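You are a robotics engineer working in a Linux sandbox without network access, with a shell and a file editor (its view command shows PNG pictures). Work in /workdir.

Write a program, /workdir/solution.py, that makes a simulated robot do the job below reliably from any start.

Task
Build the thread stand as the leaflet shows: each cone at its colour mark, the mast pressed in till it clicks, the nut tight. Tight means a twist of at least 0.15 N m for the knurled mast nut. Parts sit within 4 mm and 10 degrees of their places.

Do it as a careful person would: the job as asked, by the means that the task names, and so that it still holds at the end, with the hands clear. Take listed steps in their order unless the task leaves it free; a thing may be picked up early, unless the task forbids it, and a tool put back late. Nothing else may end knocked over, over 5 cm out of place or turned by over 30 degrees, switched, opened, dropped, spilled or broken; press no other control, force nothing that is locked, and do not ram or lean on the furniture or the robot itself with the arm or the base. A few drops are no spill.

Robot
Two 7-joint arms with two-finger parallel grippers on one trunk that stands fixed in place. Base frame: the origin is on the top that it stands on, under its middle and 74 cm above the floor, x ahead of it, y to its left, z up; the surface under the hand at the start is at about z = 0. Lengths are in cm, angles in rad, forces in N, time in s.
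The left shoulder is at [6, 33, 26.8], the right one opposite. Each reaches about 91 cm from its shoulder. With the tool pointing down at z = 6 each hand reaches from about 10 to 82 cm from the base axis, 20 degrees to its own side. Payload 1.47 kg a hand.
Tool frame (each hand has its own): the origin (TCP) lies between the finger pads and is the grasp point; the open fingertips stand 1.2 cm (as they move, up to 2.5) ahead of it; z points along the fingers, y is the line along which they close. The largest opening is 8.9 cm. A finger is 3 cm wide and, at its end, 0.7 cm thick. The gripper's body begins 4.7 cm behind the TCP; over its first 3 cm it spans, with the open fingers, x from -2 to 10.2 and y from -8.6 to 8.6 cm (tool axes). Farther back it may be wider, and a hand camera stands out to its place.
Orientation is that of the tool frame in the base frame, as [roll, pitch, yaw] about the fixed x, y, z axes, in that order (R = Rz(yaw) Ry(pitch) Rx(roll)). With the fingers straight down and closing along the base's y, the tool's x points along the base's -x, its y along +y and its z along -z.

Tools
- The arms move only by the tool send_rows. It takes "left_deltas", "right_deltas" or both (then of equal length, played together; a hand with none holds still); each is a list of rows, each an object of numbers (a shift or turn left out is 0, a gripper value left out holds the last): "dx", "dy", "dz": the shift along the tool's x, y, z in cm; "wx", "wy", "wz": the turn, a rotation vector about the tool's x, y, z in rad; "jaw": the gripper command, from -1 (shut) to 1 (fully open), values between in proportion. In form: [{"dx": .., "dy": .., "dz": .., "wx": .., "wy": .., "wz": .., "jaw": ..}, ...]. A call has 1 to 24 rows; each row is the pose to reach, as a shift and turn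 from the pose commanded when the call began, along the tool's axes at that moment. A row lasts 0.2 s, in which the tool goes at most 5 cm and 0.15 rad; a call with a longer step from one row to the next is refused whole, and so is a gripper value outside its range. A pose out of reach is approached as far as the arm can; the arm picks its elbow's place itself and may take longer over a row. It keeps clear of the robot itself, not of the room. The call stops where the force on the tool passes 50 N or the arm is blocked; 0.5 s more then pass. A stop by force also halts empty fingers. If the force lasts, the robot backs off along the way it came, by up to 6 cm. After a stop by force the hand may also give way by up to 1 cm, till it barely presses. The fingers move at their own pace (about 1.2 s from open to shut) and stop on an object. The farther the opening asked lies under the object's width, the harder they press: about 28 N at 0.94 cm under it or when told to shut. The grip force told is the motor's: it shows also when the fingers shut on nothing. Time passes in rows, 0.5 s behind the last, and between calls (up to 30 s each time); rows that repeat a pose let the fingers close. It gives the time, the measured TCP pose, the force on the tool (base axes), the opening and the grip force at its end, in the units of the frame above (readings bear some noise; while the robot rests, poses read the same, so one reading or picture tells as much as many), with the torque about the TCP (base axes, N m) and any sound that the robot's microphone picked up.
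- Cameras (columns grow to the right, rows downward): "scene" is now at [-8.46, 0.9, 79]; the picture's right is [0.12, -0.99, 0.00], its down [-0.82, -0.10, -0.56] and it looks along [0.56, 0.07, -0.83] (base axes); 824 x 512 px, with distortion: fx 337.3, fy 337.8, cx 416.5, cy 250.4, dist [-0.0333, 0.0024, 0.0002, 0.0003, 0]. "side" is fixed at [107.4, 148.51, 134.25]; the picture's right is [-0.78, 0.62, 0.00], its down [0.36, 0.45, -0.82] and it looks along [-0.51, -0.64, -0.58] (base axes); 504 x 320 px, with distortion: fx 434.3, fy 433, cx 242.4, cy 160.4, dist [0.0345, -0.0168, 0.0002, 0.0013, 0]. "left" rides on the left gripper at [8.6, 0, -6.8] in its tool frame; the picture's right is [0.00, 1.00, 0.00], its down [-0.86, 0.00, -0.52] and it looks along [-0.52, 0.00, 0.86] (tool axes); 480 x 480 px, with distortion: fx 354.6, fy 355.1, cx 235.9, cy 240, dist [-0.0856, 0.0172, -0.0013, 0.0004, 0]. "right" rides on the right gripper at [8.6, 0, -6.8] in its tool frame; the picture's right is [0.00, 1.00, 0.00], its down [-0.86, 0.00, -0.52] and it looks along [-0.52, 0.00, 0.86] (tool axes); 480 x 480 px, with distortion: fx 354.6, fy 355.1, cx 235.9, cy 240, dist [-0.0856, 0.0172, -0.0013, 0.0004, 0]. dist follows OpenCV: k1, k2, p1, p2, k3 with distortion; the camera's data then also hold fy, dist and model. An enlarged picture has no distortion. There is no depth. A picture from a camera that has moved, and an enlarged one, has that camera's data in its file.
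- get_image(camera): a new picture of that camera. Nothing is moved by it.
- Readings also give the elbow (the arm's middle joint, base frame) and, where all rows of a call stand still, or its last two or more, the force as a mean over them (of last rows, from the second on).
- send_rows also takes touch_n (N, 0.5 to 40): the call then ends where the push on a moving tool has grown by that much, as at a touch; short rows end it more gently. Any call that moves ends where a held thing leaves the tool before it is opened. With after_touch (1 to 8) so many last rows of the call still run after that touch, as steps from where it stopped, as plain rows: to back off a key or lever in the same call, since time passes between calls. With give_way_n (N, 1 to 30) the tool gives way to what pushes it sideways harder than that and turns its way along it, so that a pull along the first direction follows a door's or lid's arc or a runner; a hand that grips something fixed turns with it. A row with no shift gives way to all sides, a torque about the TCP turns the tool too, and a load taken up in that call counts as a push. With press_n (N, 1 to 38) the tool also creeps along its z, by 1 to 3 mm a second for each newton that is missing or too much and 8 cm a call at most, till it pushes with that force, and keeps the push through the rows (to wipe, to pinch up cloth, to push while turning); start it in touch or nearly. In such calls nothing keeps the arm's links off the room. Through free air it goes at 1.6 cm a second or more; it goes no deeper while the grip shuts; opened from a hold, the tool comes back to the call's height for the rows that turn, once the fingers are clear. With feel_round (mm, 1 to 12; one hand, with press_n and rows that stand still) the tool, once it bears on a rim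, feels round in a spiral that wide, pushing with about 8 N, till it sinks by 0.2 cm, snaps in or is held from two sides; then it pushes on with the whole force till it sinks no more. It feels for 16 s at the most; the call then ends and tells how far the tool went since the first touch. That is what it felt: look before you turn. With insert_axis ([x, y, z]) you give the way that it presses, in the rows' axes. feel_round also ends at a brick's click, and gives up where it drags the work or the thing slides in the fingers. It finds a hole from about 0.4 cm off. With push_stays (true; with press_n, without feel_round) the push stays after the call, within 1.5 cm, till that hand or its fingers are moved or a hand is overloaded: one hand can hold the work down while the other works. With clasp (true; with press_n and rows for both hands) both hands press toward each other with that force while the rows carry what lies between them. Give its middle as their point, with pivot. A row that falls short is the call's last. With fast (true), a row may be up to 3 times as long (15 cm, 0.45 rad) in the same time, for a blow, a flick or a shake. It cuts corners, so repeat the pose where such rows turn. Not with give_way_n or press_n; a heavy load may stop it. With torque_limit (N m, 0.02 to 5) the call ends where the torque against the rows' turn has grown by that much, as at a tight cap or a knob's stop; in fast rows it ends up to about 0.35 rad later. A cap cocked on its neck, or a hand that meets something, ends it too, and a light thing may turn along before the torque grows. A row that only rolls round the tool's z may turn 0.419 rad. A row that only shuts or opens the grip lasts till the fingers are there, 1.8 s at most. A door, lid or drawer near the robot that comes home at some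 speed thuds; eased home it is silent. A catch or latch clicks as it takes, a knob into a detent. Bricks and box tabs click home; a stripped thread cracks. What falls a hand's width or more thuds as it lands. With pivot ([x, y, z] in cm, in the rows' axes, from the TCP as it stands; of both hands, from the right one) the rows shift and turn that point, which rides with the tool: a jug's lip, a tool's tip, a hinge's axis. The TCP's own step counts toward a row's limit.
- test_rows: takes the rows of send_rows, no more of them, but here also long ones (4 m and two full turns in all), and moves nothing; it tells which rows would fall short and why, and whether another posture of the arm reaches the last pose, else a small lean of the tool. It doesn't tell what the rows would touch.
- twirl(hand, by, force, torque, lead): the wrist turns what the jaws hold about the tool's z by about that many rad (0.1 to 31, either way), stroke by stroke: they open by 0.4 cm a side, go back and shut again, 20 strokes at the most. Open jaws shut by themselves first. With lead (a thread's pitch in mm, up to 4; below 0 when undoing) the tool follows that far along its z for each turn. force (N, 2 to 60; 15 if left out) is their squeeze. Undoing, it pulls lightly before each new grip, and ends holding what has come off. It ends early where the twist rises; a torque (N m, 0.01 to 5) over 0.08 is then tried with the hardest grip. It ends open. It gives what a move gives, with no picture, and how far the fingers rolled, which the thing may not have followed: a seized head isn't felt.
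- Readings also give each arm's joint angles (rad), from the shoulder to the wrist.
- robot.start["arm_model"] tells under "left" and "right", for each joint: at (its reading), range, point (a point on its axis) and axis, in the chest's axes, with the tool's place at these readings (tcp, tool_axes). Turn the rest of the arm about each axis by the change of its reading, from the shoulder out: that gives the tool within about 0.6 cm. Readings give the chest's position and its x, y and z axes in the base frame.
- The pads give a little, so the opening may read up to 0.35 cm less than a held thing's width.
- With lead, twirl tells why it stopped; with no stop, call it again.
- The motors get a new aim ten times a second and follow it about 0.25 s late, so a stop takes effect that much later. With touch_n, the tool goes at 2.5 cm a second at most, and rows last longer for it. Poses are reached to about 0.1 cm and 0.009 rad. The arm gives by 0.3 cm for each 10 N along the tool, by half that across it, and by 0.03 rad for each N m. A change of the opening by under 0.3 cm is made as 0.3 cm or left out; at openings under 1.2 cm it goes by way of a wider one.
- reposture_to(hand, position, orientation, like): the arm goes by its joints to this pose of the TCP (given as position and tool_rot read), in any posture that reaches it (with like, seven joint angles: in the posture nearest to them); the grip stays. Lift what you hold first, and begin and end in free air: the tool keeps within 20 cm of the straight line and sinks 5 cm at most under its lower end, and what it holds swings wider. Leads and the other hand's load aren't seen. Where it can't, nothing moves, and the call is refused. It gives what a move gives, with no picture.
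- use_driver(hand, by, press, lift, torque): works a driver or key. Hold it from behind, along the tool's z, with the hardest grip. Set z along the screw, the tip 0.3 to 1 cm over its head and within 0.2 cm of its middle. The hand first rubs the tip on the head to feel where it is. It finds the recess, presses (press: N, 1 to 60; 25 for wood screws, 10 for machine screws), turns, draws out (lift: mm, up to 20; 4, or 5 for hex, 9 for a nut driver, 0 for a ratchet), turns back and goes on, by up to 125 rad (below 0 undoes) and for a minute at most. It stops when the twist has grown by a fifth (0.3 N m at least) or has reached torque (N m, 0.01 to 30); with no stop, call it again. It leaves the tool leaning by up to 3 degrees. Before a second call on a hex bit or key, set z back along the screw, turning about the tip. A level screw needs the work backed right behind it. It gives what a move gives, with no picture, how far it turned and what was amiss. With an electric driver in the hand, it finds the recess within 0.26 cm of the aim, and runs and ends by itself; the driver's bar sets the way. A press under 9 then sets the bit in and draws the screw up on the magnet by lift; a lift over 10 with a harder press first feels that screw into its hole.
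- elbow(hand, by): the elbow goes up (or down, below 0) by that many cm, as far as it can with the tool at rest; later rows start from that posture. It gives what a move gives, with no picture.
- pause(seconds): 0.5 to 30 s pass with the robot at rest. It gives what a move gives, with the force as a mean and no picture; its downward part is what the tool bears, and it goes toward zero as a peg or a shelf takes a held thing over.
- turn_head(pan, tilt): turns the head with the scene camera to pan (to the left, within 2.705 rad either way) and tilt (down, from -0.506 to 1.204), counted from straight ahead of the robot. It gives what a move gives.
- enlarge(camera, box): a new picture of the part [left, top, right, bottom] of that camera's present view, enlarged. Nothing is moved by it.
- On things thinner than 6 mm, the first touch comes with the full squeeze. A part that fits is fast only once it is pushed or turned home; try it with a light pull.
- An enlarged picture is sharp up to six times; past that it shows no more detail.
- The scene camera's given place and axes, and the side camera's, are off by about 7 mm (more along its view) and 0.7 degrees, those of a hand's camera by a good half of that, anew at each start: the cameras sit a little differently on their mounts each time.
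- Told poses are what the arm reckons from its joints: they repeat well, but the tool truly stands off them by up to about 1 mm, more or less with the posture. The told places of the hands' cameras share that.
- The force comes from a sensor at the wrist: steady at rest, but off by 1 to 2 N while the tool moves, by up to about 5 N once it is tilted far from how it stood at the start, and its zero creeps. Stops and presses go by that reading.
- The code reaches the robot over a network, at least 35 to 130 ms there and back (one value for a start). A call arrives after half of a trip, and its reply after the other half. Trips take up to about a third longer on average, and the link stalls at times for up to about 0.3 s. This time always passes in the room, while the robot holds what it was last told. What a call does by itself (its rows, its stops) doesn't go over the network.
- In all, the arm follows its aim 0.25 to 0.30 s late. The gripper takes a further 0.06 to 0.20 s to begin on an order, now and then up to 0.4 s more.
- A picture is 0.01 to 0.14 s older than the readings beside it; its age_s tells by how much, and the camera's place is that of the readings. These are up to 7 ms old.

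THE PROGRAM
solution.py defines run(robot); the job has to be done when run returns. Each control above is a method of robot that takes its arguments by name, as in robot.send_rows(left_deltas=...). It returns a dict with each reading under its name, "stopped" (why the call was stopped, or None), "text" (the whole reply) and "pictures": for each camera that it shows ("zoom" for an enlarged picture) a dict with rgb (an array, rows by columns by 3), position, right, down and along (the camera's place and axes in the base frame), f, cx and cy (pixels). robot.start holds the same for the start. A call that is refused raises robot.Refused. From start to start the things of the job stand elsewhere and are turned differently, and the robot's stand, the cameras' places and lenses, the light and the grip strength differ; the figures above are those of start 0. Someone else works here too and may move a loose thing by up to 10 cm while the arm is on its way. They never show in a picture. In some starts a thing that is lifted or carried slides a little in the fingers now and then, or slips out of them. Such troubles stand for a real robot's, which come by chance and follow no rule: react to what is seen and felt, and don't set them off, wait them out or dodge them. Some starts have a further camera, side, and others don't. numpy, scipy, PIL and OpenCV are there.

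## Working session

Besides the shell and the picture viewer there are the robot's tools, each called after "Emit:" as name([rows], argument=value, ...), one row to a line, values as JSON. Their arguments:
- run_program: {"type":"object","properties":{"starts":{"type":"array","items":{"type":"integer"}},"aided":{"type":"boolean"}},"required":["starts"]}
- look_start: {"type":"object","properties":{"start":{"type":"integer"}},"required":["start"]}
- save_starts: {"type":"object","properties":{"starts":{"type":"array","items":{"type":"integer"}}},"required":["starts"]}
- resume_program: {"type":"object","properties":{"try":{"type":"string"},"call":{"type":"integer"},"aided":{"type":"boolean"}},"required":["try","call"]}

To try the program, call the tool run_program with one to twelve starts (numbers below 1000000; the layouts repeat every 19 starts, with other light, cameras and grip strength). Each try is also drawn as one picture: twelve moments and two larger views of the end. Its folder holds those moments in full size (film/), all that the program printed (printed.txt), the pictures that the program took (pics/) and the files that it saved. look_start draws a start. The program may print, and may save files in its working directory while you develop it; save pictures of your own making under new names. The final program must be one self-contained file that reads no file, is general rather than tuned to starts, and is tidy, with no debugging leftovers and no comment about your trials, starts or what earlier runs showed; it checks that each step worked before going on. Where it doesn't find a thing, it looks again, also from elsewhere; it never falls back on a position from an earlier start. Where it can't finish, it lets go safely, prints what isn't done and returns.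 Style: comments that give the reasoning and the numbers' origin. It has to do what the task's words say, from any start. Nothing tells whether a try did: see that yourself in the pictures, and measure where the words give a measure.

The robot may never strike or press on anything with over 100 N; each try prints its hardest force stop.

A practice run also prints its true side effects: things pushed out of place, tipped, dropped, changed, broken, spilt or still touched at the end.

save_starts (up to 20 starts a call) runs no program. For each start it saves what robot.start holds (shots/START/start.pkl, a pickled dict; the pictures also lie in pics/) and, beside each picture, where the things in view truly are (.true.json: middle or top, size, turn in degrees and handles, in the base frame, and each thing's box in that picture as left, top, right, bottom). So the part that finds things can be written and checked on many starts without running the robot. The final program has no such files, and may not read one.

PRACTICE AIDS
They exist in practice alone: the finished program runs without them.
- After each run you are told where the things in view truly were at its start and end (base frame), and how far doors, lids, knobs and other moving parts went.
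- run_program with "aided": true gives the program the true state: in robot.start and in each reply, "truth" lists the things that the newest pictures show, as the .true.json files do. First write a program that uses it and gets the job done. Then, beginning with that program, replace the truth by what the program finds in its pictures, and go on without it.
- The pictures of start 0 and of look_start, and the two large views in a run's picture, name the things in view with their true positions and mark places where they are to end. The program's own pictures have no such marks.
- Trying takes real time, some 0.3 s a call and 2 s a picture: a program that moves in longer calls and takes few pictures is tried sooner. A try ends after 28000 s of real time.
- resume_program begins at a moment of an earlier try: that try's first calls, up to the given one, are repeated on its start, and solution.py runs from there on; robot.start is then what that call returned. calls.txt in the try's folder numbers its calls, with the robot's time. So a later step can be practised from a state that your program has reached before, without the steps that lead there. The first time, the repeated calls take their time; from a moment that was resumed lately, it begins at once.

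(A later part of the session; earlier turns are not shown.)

View /workdir/runs/017_start25/film.png

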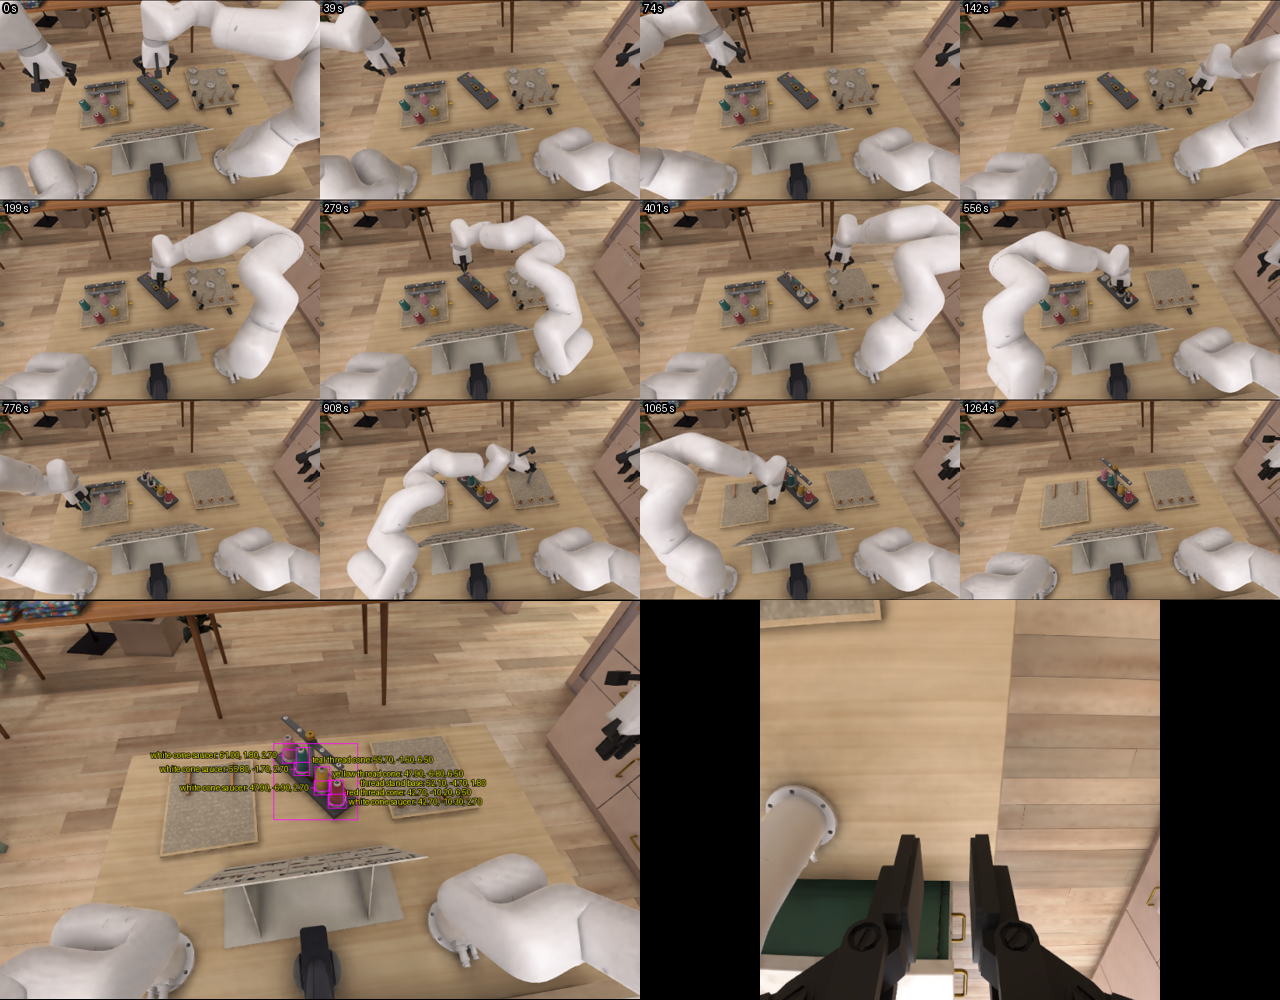

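```bash
cd /workdir && grep -v "^   #\|aim reset\|confirm" runs/017_start25/log.txt | cut -c1-230
```

```text
== checkpoint 0l1 call 0 t 0.0 cpu 1 real 0
calibrated left 5 [-3.32 -1.36 -5.11 -2.93  5.84  6.05] [52.01 -4.71  1.9 ] (0.9689917833079593, 0.9807692307692307) [0.96, 0.93, 0.94, 0.97, 0.93] [n1]
calibrated right 5 [ 4.45  1.06 -2.5   6.28  3.14  1.72] [52.16 -4.76  1.9 ] (0.875796026266529, 0.9807692307692307) [0.94, 0.94, 0.96, 0.94, 0.96] [n2]
survey scene [-7.03 -0.1   0.17  0.87 -0.44 -3.77] missing Counter() [n3]
== checkpoint 1f1 call 70 t 101.4 cpu 41 real 132
plan pin [ 39.9  -47.75   5.7 ] right cost 0.5 direct [0.   0.   8.39 0.   3.14 0.  ]
spot pin [ 39.86 -47.67   5.7 ] [-0.04  0.09  0.  ] sup 0.69 0.86 [n4]
grip 1.0 for 1.0 off [ 0.03 -0.33  0.14]
gauge pin load [-0.11 -0.04  0.05  0.04 -0.49  0.  ] base [ 0.74 -0.21 -0.07] 0.10 play [0. 0.] scene [-0.32 -0.25 -0.04] sup [0.82 0.64 0.96 0.19 0.66 0.63 0.96 0.85] [n5]
gauge pin load [-0.1  -0.04 -0.18 -0.06  0.06 -0.  ] base [-0.2   0.25 -0.06] -0.00 play [0. 0.] scene [-0.27 -0.3   0.27] sup [0.78 0.64 0.96 0.17 0.5  0.62 0.94 0.67] [n6]
   miss mm [-0.24  0.09] [-0.24  0.09]
   lowered to 0.84 for 0.79 [-0.3  0.5  1.1]
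height pin [ 0.03 -0.03  0.02] sup 0.83 0.82 [n7]
== checkpoint 2f1 call 96 t 172.1 cpu 44 real 194
plan pin [ 39.7  -41.36   5.7 ] right cost 0.5 direct [0.   0.   8.39 0.   3.14 0.  ]
spot pin [ 39.7  -41.28   5.7 ] [-0.    0.08  0.  ] sup 0.68 0.86 [n8]
grip 1.0 for 1.0 off [-0.29  0.26 -0.16]
gauge pin load [ 0.2  -0.07 -0.19  0.02 -0.37 -0.  ] base [ 0.28 -0.48  0.06] 0.01 play [0. 0.] scene [-0.59 -0.1  -0.28] sup [0.84 0.64 0.95 0.45 0.63 0.6  0.96 0.85] [n9]
gauge pin load [-0.13 -0.09 -0.14  0.04  0.14 -0.  ] base [-0.37  0.28 -0.04] 0.01 play [0. 0.] scene [-0.24 -0.12  0.  ] sup [0.78 0.6  0.95 0.33 0.47 0.6  0.94 0.8 ] [n10]
   miss mm [ 0.33 -0.45] [ 0.33 -0.45]
   lowered to 0.84 for 0.79 [-0.3  0.1  0.8]
height pin [ 0.03  0.01 -0.03] sup 0.82 0.82 [n11]
== checkpoint 3f1 call 122 t 213.6 cpu 48 real 241
plan pin [ 39.54 -34.95   5.7 ] right cost 0.4 direct [0.   0.   8.39 0.   3.14 0.  ]
spot pin [ 39.56 -34.87   5.7 ] [0.02 0.08 0.  ] sup 0.65 0.84 [n12]
grip 1.0 for 1.0 off [ 0.19 -0.29  0.04]
gauge pin load [ 0.28 -0.2  -0.89 -0.09 -0.34  0.  ] base [ 0.28 -0.43 -0.08] 0.02 play [0. 0.] scene [ 0.34  0.09 -1.08] sup [0.76 0.58 0.95 0.69 0.6  0.61 0.97 0.63] [n13]
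gauge pin load [ 0.05  0.01 -0.22  0.03  0.08 -0.  ] base [-0.1   0.18 -0.09] -0.01 play [0. 0.] scene [-0.1  -0.07 -0.38] sup [0.77 0.63 0.95 0.38 0.55 0.6  0.95 0.67] [n14]
   miss mm [-0.53 -0.57] [-0.53 -0.57]
   lowered to 1.82 for 0.81 [-0.4  0.4  0. ]
   felt to 0.80 [-0.7  0.6  1. ]
height pin [ 0.   -0.01  0.02] sup 0.82 0.83 [n15]
== checkpoint 4f1 call 148 t 252.3 cpu 50 real 283
plan pin [ 39.36 -28.53   5.7 ] right cost 0.4 direct [0.   0.   8.39 0.   3.14 0.  ]
spot pin [ 39.39 -28.47   5.7 ] [0.03 0.05 0.  ] sup 0.78 0.84 [n16]
grip 1.0 for 1.0 off [ 0.3  -0.35 -0.46]
gauge pin load [ 0.07 -0.2  -0.16 -0.02 -0.44 -0.  ] base [-0.09 -0.42 -0.33] 0.04 play [0. 0.] scene [ 0.15  0.26 -0.74] sup [0.75 0.63 0.93 0.68 0.56 0.63 0.96 0.32] [n17]
gauge pin load [ 0.12 -0.19 -0.39  0.08  0.11  0.  ] base [0.3  0.01 0.12] -0.01 play [0. 0.] scene [ 0.36  0.27 -1.41] sup [0.77 0.59 0.95 0.47 0.59 0.64 0.94 0.59] [n18]
   miss mm [-0.41  0.03] [-0.41  0.03]
   lowered to 1.82 for 0.81 [-0.4  0.2  0.6]
   felt to 0.72 [-3.5 -2.6  6.9]
height pin [-0.01  0.02 -0.17] sup 0.82 0.83 [n19]
== checkpoint 5f1 call 174 t 308.4 cpu 53 real 353
plan saucer [ 51.23 -38.04   1.8 ] right cost 2.3 direct [0.   0.   2.43 0.   3.14 0.  ]
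spot saucer [ 51.22 -38.01   1.8 ] [-0.01  0.03 -0.  ] sup 0.92 1.00 [n20]
grip 5.16 for 5.2 off [-0.3   0.17 -0.07]
gauge saucer load [-0.06 -0.14 -0.16 -0.15 -0.1  -0.  ] base [-0.16  0.33 -0.26] -0.05 play [0.15 0.13] scene [-0.24  0.07 -0.12] sup [0.75 0.95 0.96 0.1  0.8  0.72 0.73 0.84 0.94 0.75 0.76 0.82] [n21]
   miss mm [0.11 0.48] [0.11 0.48]
   lowered to 3.17 for 3.39 [-0.2  0.7  0.7]
height saucer [0.03 0.01 0.03] sup 0.89 0.74 [n22]
== checkpoint 6f1 call 197 t 351.5 cpu 56 real 403
plan saucer [ 61.32 -48.86   1.8 ] right cost 2.3 direct [0.   0.   2.43 0.   3.14 0.  ]
spot saucer [ 61.26 -48.86   1.8 ] [-0.06 -0.01  0.  ] sup 0.90 1.00 [n23]
grip 5.2 for 5.2 off [-0.41 -0.45 -0.07]
gauge saucer load [ 0.25  0.01 -0.16  0.08 -0.09  0.  ] base [-0.17  0.2  -0.14] 0.01 play [-0.02  0.32] scene [-0.18 -0.05 -0.18] sup [0.77 0.96 0.97 0.15 0.82 0.71 0.73 0.83 0.95 0.66 0.76 0.82] [n24]
   miss mm [ 0.54 -0.1 ] [ 0.54 -0.1 ]
   lowered to 3.08 for 3.39 [-0.2  0.2  0.2]
height saucer [-0.01  0.04  0.02] sup 0.88 0.73 [n25]
== checkpoint 7f1 call 221 t 394.6 cpu 60 real 453
plan saucer [ 55.28 -28.22   1.8 ] right cost 2.1 direct [0.   0.   2.43 0.   3.14 0.  ]
spot saucer [ 55.29 -28.2    1.8 ] [ 0.01  0.02 -0.  ] sup 0.91 1.00 [n26]
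grip 5.16 for 5.2 off [ 0.21 -0.19  0.13]
gauge saucer load [-0.08 -0.09 -0.02 -0.04 -0.19  0.  ] base [ 0.07 -0.36 -0.28] -0.00 play [0.19 0.27] scene [ 0.41  0.29 -0.87] sup [0.76 0.95 0.95 0.31 0.8  0.77 0.72 0.85 0.95 0.57 0.74 0.82] [n27]
   miss mm [0.02 0.29] [0.02 0.29]
   lowered to 3.11 for 3.41 [0.  0.5 0.6]
height saucer [ 0.03  0.01 -0.  ] sup 0.90 0.65 [n28]
== checkpoint 8f1 call 244 t 435.8 cpu 63 real 498
plan saucer [ 64.32 -29.98   1.8 ] right cost 2.2 direct [0.   0.   2.43 0.   3.14 0.  ]
spot saucer [ 64.34 -29.98   1.8 ] [ 0.02 -0.    0.  ] sup 0.92 1.00 [n29]
grip 5.2 for 5.2 off [ 0.12  0.4  -0.27]
gauge saucer load [ 0.09 -0.2  -0.03 -0.16 -0.28  0.  ] base [-0.3  -0.09 -0.6 ] 0.04 play [0.09 0.19] scene [ 0.69  0.45 -0.61] sup [0.76 0.95 0.93 0.15 0.82 0.74 0.76 0.85 0.95 0.27 0.73 0.82] [n30]
   miss mm [-0.65  2.04] [ 0.35 -0.16]
   lowered to 3.07 for 3.41 [0.1 0.5 0.3]
height saucer [-0.    0.04 -0.03] sup 0.86 0.63 [n31]
== checkpoint 9f1 call 268 t 478.5 cpu 66 real 544
plan holder [ 45.12 -26.19   2.9 ] right cost 0.8 direct [-0.7   0.    3.6   0.    3.14  0.  ]
spot holder [ 45.13 -26.14   2.9 ] [ 0.01  0.05 -0.  ] sup 0.96 1.00 [n32]
grip 2.2 for 2.12 off [ 0.11 -0.39  0.13]
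gauge holder load [-0.04 -0.02 -0.   -0.05 -0.12  0.01] base [ 0.3   0.69 -0.18] -0.07 play [0.2  0.06] scene [-0.07 -0.22  0.08] sup [0.85 0.76 0.96 0.06 0.68 0.81 0.91 0.8  0.92 0.58 0.64 0.81] [n33]
   miss mm [ 0.01 -0.79] [0.31 0.21]
   lowered to 2.87 for 3.16 [-0.6  0.6  0.8]
height holder [0.09 0.05 0.2 ] sup 0.92 0.84 [n34]
== checkpoint 10f1 call 292 t 520.2 cpu 69 real 588
plan holder [ 35.75 -28.14   2.94] left cost 0.8 direct [0.7  0.   3.6  0.   3.14 0.  ]
spot holder [ 35.64 -28.06   2.92] [-0.11  0.07 -0.01] sup 0.96 1.00 [n35]
grip 2.2 for 2.12 off [ 0.37 -0.42  0.38]
gauge holder load [-0.69  0.04  0.67 -0.08 -0.09  0.  ] base [-1.47  0.64 -0.42] -0.02 play [0.05 0.29] scene [ 1.97  0.04 -0.24] sup [0.88 0.78 0.93 0.07 0.7  0.78 0.9  0.66 0.95 0.56 0.68 0.8 ] [n36]
   miss mm [-0.07 -0.18] [-0.07 -0.18]
   lowered to 2.46 for 2.76 [-0.6 -0.6 -0.1]
height holder [-0.01  0.05  0.01] sup 0.90 0.58 [n37]
== checkpoint 11f1 call 317 t 564.3 cpu 72 real 632
plan holder [ 48.92 -54.03   1.05] right cost 3.5 direct [ 2.09  0.    2.26 -0.   -1.83 -0.  ]
spot holder [ 48.89 -54.01   1.04] [-0.03  0.01 -0.01] sup 0.87 1.00 [n38]
grip 2.36 for 2.24 off [0.08 0.35 0.12]
gauge holder load [ 0.05  0.43 -0.38  0.74  0.39  0.78] base [ 0.96 -0.12 -0.36] -0.08 play [ 0.16 -0.02] scene [-0.11  0.15 -0.11] sup [0.9  0.79 0.97 0.03 0.61 0.64 0.73 0.67 0.   0.   0.   0.  ] [n39]
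   miss mm [-0.21 -0.25] [-0.21 -0.25]
   lowered to 3.38 for 3.68 [-0.5  0.4  1. ]
height holder [ 0.03 -0.    0.05] sup 0.91 0.74 [n40]
== checkpoint 12f1 call 344 t 616.3 cpu 81 real 691
plan holder [ 31.89 -43.61   1.08] right cost 4.7 direct [ 2.01  0.    2.31 -0.   -1.83 -0.  ]
spot holder [ 31.87 -43.58   1.04] [-0.02  0.04 -0.04] sup 0.89 1.00 [n41]
grip 2.36 for 2.2800000000000002 off [-0.07  0.4   0.07]
gauge holder load [ 0.48  0.1  -0.72  0.3   0.49  0.2 ] base [ 0.25 -1.41 -0.74] 0.10 play [0.25 0.24] scene [ 0.13  0.57 -0.21] sup [0.87 0.81 0.99 0.   0.67 0.67 0.88 0.76 0.95 0.28 0.63 0.81] [n42]
   miss mm [-0.36 -0.17] [-0.36 -0.17]
   lowered to 3.44 for 3.68 [0.4 1.1 1.3]
height holder [0.06 0.01 0.07] sup 0.90 0.80 [n43]
== checkpoint 13f1 call 371 t 672.5 cpu 90 real 759
plan red [33.98 26.94  5.3 ] left cost 0.7 direct [0.   0.   6.21 0.   3.14 0.  ]
spot red [33.97 26.86  5.3 ] [-0.   -0.08  0.  ] sup 0.88 1.00 [n44]
grip 3.72 for 3.72 off [ 0.16 -0.02 -0.54]
gauge red load [-0.39  0.04 -0.06 -0.06  0.07 -0.  ] base [-1.08  1.73 -0.35] -0.01 play [0.32 0.1 ] scene [ 1.02 -0.21  0.76] sup [0.81 0.92 0.96 0.07 0.62 0.18 0.73 0.79 0.93 0.55 0.65 0.44] [n45]
   miss mm [-0.33 -0.23] [-0.33 -0.23]
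   lowered to 2.44 for 2.36 [ 0.1 -0.6  0.4]
height red [ 0.05  0.08 -0.06] sup 0.83 0.85 [n46]
== checkpoint 14f1 call 397 t 721.5 cpu 94 real 819
plan yellow [37.33 19.48  5.3 ] left cost 0.4 direct [0.   0.   6.21 0.   3.14 0.  ]
spot yellow [37.32 19.46  5.3 ] [-0.02 -0.02  0.  ] sup 0.84 1.00 [n47]
grip 3.68 for 3.72 off [-0.06 -0.    0.16]
gauge yellow load [-0.28 -0.16  0.33 -0.25  0.24 -0.11] base [-0.31  0.05 -0.44] -0.03 play [0.17 0.22] scene [ 2.37 -0.03 -0.38] sup [0.81 0.92 0.93 0.16 0.61 0.16 0.78 0.84 0.93 0.5  0.68 0.43] [n48]
   miss mm [-0.22  0.11] [-0.22  0.11]
   lowered to 2.44 for 2.36 [-0.3 -0.7  0.7]
height yellow [ 0.02  0.05 -0.05] sup 0.86 0.87 [n49]
== checkpoint 15f1 call 420 t 764.6 cpu 97 real 870
plan teal [43.06 35.7   5.3 ] left cost 0.4 direct [0.   0.   6.21 0.   3.14 0.  ]
spot teal [43.03 35.62  5.3 ] [-0.02 -0.08  0.  ] sup 0.86 1.00 [n50]
grip 3.76 for 3.72 off [ 0.06  0.1  -0.14]
gauge teal load [-0.64 -0.09  0.39  0.04  0.09 -0.  ] base [-0.03 -0.21 -0.35] -0.18 play [-0.01  0.18] scene [1.95 0.42 0.06] sup [0.81 0.95 0.93 0.37 0.59 0.18 0.82 0.89 0.93 0.33 0.69 0.58] [n51]
   miss mm [0.22 0.59] [0.22 0.59]
   lowered to 2.41 for 2.38 [ 0.2 -0.3  0.5]
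height teal [-0.04  0.05 -0.05] sup 0.80 0.89 [n52]
== checkpoint 16f1 call 443 t 805.0 cpu 100 real 919
plan pink [45.63 25.3   5.3 ] left cost 0.4 direct [0.   0.   6.21 0.   3.14 0.  ]
spot pink [45.65 25.28  5.3 ] [ 0.01 -0.01  0.  ] sup 0.83 1.00 [n53]
grip 3.72 for 3.72 off [-0.17  0.07 -0.14]
gauge pink load [-0.49  0.03  0.22 -0.04  0.15 -0.  ] base [ 0.22 -0.21 -0.13] -0.08 play [-0.12  0.12] scene [ 1.34  0.78 -0.02] sup [0.79 0.94 0.91 0.3  0.66 0.16 0.8  0.89 0.93 0.15 0.69 0.58] [n54]
   miss mm [-0.24  0.85] [ 0.26 -0.85]
   lowered to 2.38 for 2.38 [-0.4 -0.7  0.9]
height pink [0.03 0.08 0.05] sup 0.83 0.88 [n55]
== checkpoint 17f1 call 467 t 845.7 cpu 102 real 972
plan mast [52.46 26.52  2.92] left cost 2.1 direct [ 0.    1.43 13.32  1.58 -1.58  0.91]
spot mast [52.43 26.6   2.95] [-0.02  0.09  0.03] sup 0.89 0.81 [n56]
grip 1.8 for 1.8 off [ 0.35 -0.15  0.17]
   REFUSED reposture_to it found no way there; nothing moved
!! TROUBLE reposture_to was refused: it found no way there; nothing moved
follow stand 0.84 [ 0.11 -0.04 -0.    0.   -0.    0.  ] [n57]
restock {} hints [] traces []
== checkpoint 17f2 call 482 t 870.3 cpu 108 real 1003
   REFUSED reposture_to it found no way there; nothing moved
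!! TROUBLE reposture_to was refused: it found no way there; nothing moved
follow stand 0.83 [-0. -0.  0.  0. -0.  0.] [n58]
restock {} hints [] traces []
== checkpoint 17f3 call 488 t 880.6 cpu 112 real 1020
   REFUSED reposture_to it found no way there; nothing moved
!! TROUBLE reposture_to was refused: it found no way there; nothing moved
follow stand 0.83 [-0.  0.  0.  0. -0.  0.] [n59]
restock {} hints [] traces []
== checkpoint 17f4 call 494 t 890.9 cpu 117 real 1037
!! TROUBLE the part had to be set down for a new grasp
follow stand 0.84 [-0.   -0.01 -0.   -0.    0.   -0.  ] [n60]
restock {} hints [] traces []
== checkpoint 17f5 call 508 t 922.5 cpu 121 real 1074
plan mast [ 52.5  -37.    10.57] right cost 0.7 direct [ 0.    0.   15.59  0.    3.14  0.  ]
spot mast [ 52.82 -37.04  10.58] [ 0.32 -0.04  0.  ] sup 0.79 1.00 [n61]
grip 1.0 for 1.0 off [ 0.33 -0.34 -0.16]
gauge mast load [ 0.69 -0.01  1.02  0.02 -0.09  0.28] base [ 0.36 -0.29 -0.55] 0.09 play [0. 0.] scene [ 0.34 -0.08 -0.26] sup [0.63 0.74 0.88 0.49 0.81 0.59 0.87 0.36] [n62]
gauge mast load [ 0.17 -0.05 -0.67 -0.02 -0.34  0.1 ] base [-0.07 -0.15 -0.12] 0.01 play [0. 0.] scene [ 0.73  0.08 -1.07] sup [0.66 0.74 0.95 0.38 0.74 0.57 0.87 0.29] [n63]
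   miss mm [0.25 0.49] [0.25 0.49]
   lowered to 0.84 for 0.80 [0.4 0.2 1.8]
height mast [ 0.02 -0.01 -0.02] sup 0.79 0.90 [n64]
== checkpoint 18p1 call 535 t 969.2 cpu 125 real 1134
spot mast [51.9  -4.3  10.17] [ 0.04  0.04 -0.  ] sup 0.77 0.87 [n65]
grip 1.0 for 1.0 off [ 0.21 -0.09 -0.35]
pressed [-7.4 -4.9 24.3] 'snap' True
== checkpoint 18f1 call 561 t 1000.2 cpu 125 real 1212
plan guide [58.17 26.51  2.9 ] left cost 1.1 direct [0.   0.   2.   0.   3.14 0.  ]
spot guide [58.16 26.48  2.9 ] [-0.01 -0.03 -0.  ] sup 0.86 0.85 [n66]
grip 2.2 for 2.2 off [-0.13 -0.01 -0.06]
gauge guide load [-0.01 -0.26  0.16 -0.24 -0.04 -0.07] base [-1.19  0.97 -0.31] -0.19 play [0.03 0.05] scene [1.1  0.11 0.36] sup [0.78 0.57 0.92 0.09 0.54 0.69 0.82 0.64 0.85 0.25 0.64 0.87] [n67]
   miss mm [-0.2   0.31] [-0.2   0.31]
   lowered to 17.35 for 17.30 [-0.5 -0.2  1.1]
height guide [-0.    0.04  0.05] sup 0.79 0.83 [n68]
== checkpoint 19f1 call 587 t 1046.8 cpu 127 real 1264
plan nut [43.88 11.28  1.29] left cost 2.7 direct [-1.64  0.    2.36  0.    1.83  0.  ]
spot nut [43.91 11.29  1.28] [ 0.03  0.01 -0.  ] sup 0.59 1.00 [n69]
grip 2.52 for 2.56 off [ 0.31  0.29 -0.35]
gauge nut load [-0.13 -0.02  0.1   0.02  0.76  0.05] base [-0.46 -0.02 -0.1 ] 0.12 play [-0.09 -0.17] scene [ 2.52  0.27 -0.98] sup [0.7  0.78 0.   0.   0.48 0.22 0.56 0.5  0.85 0.27 0.7  0.51] [n70]
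   miss mm [-0.25  0.38] [-0.25  0.38]
   lowered to 18.85 for 18.90 [ 0.6  0.3 -0.1]
height nut [0.04 0.07 0.09] sup 0.64 1.00 [n71]
== checkpoint 20t1 call 613 t 1089.2 cpu 132 real 1322
spot nut [51.79 -4.33 19.89] [ 0.13  0.02 -0.01] sup 0.67 1.00 [n72]
grip 2.52 for 2.56 off [0.19 0.09 0.5 ]
height nut [0.08 0.03 0.08] sup 0.59 1.00 [n73]
nut rolled 34.82 True 0.0753148077444088
== checkpoint end call 632 t 1263.8 cpu 133 real 1741
```

```bash
cd /workdir; wc -l src/*.py; ls runs | tail -5
```

```text
    87 src/a_geometry.py
   173 src/b_shapes.py
   257 src/c_vision.py
   158 src/d_arm.py
   355 src/e_hand.py
   235 src/f_find.py
   223 src/g_plan.py
   277 src/h_track.py
   362 src/i_job.py
  2127 total
013_start0
014_start0
015_start0
016_start0
017_start25
```

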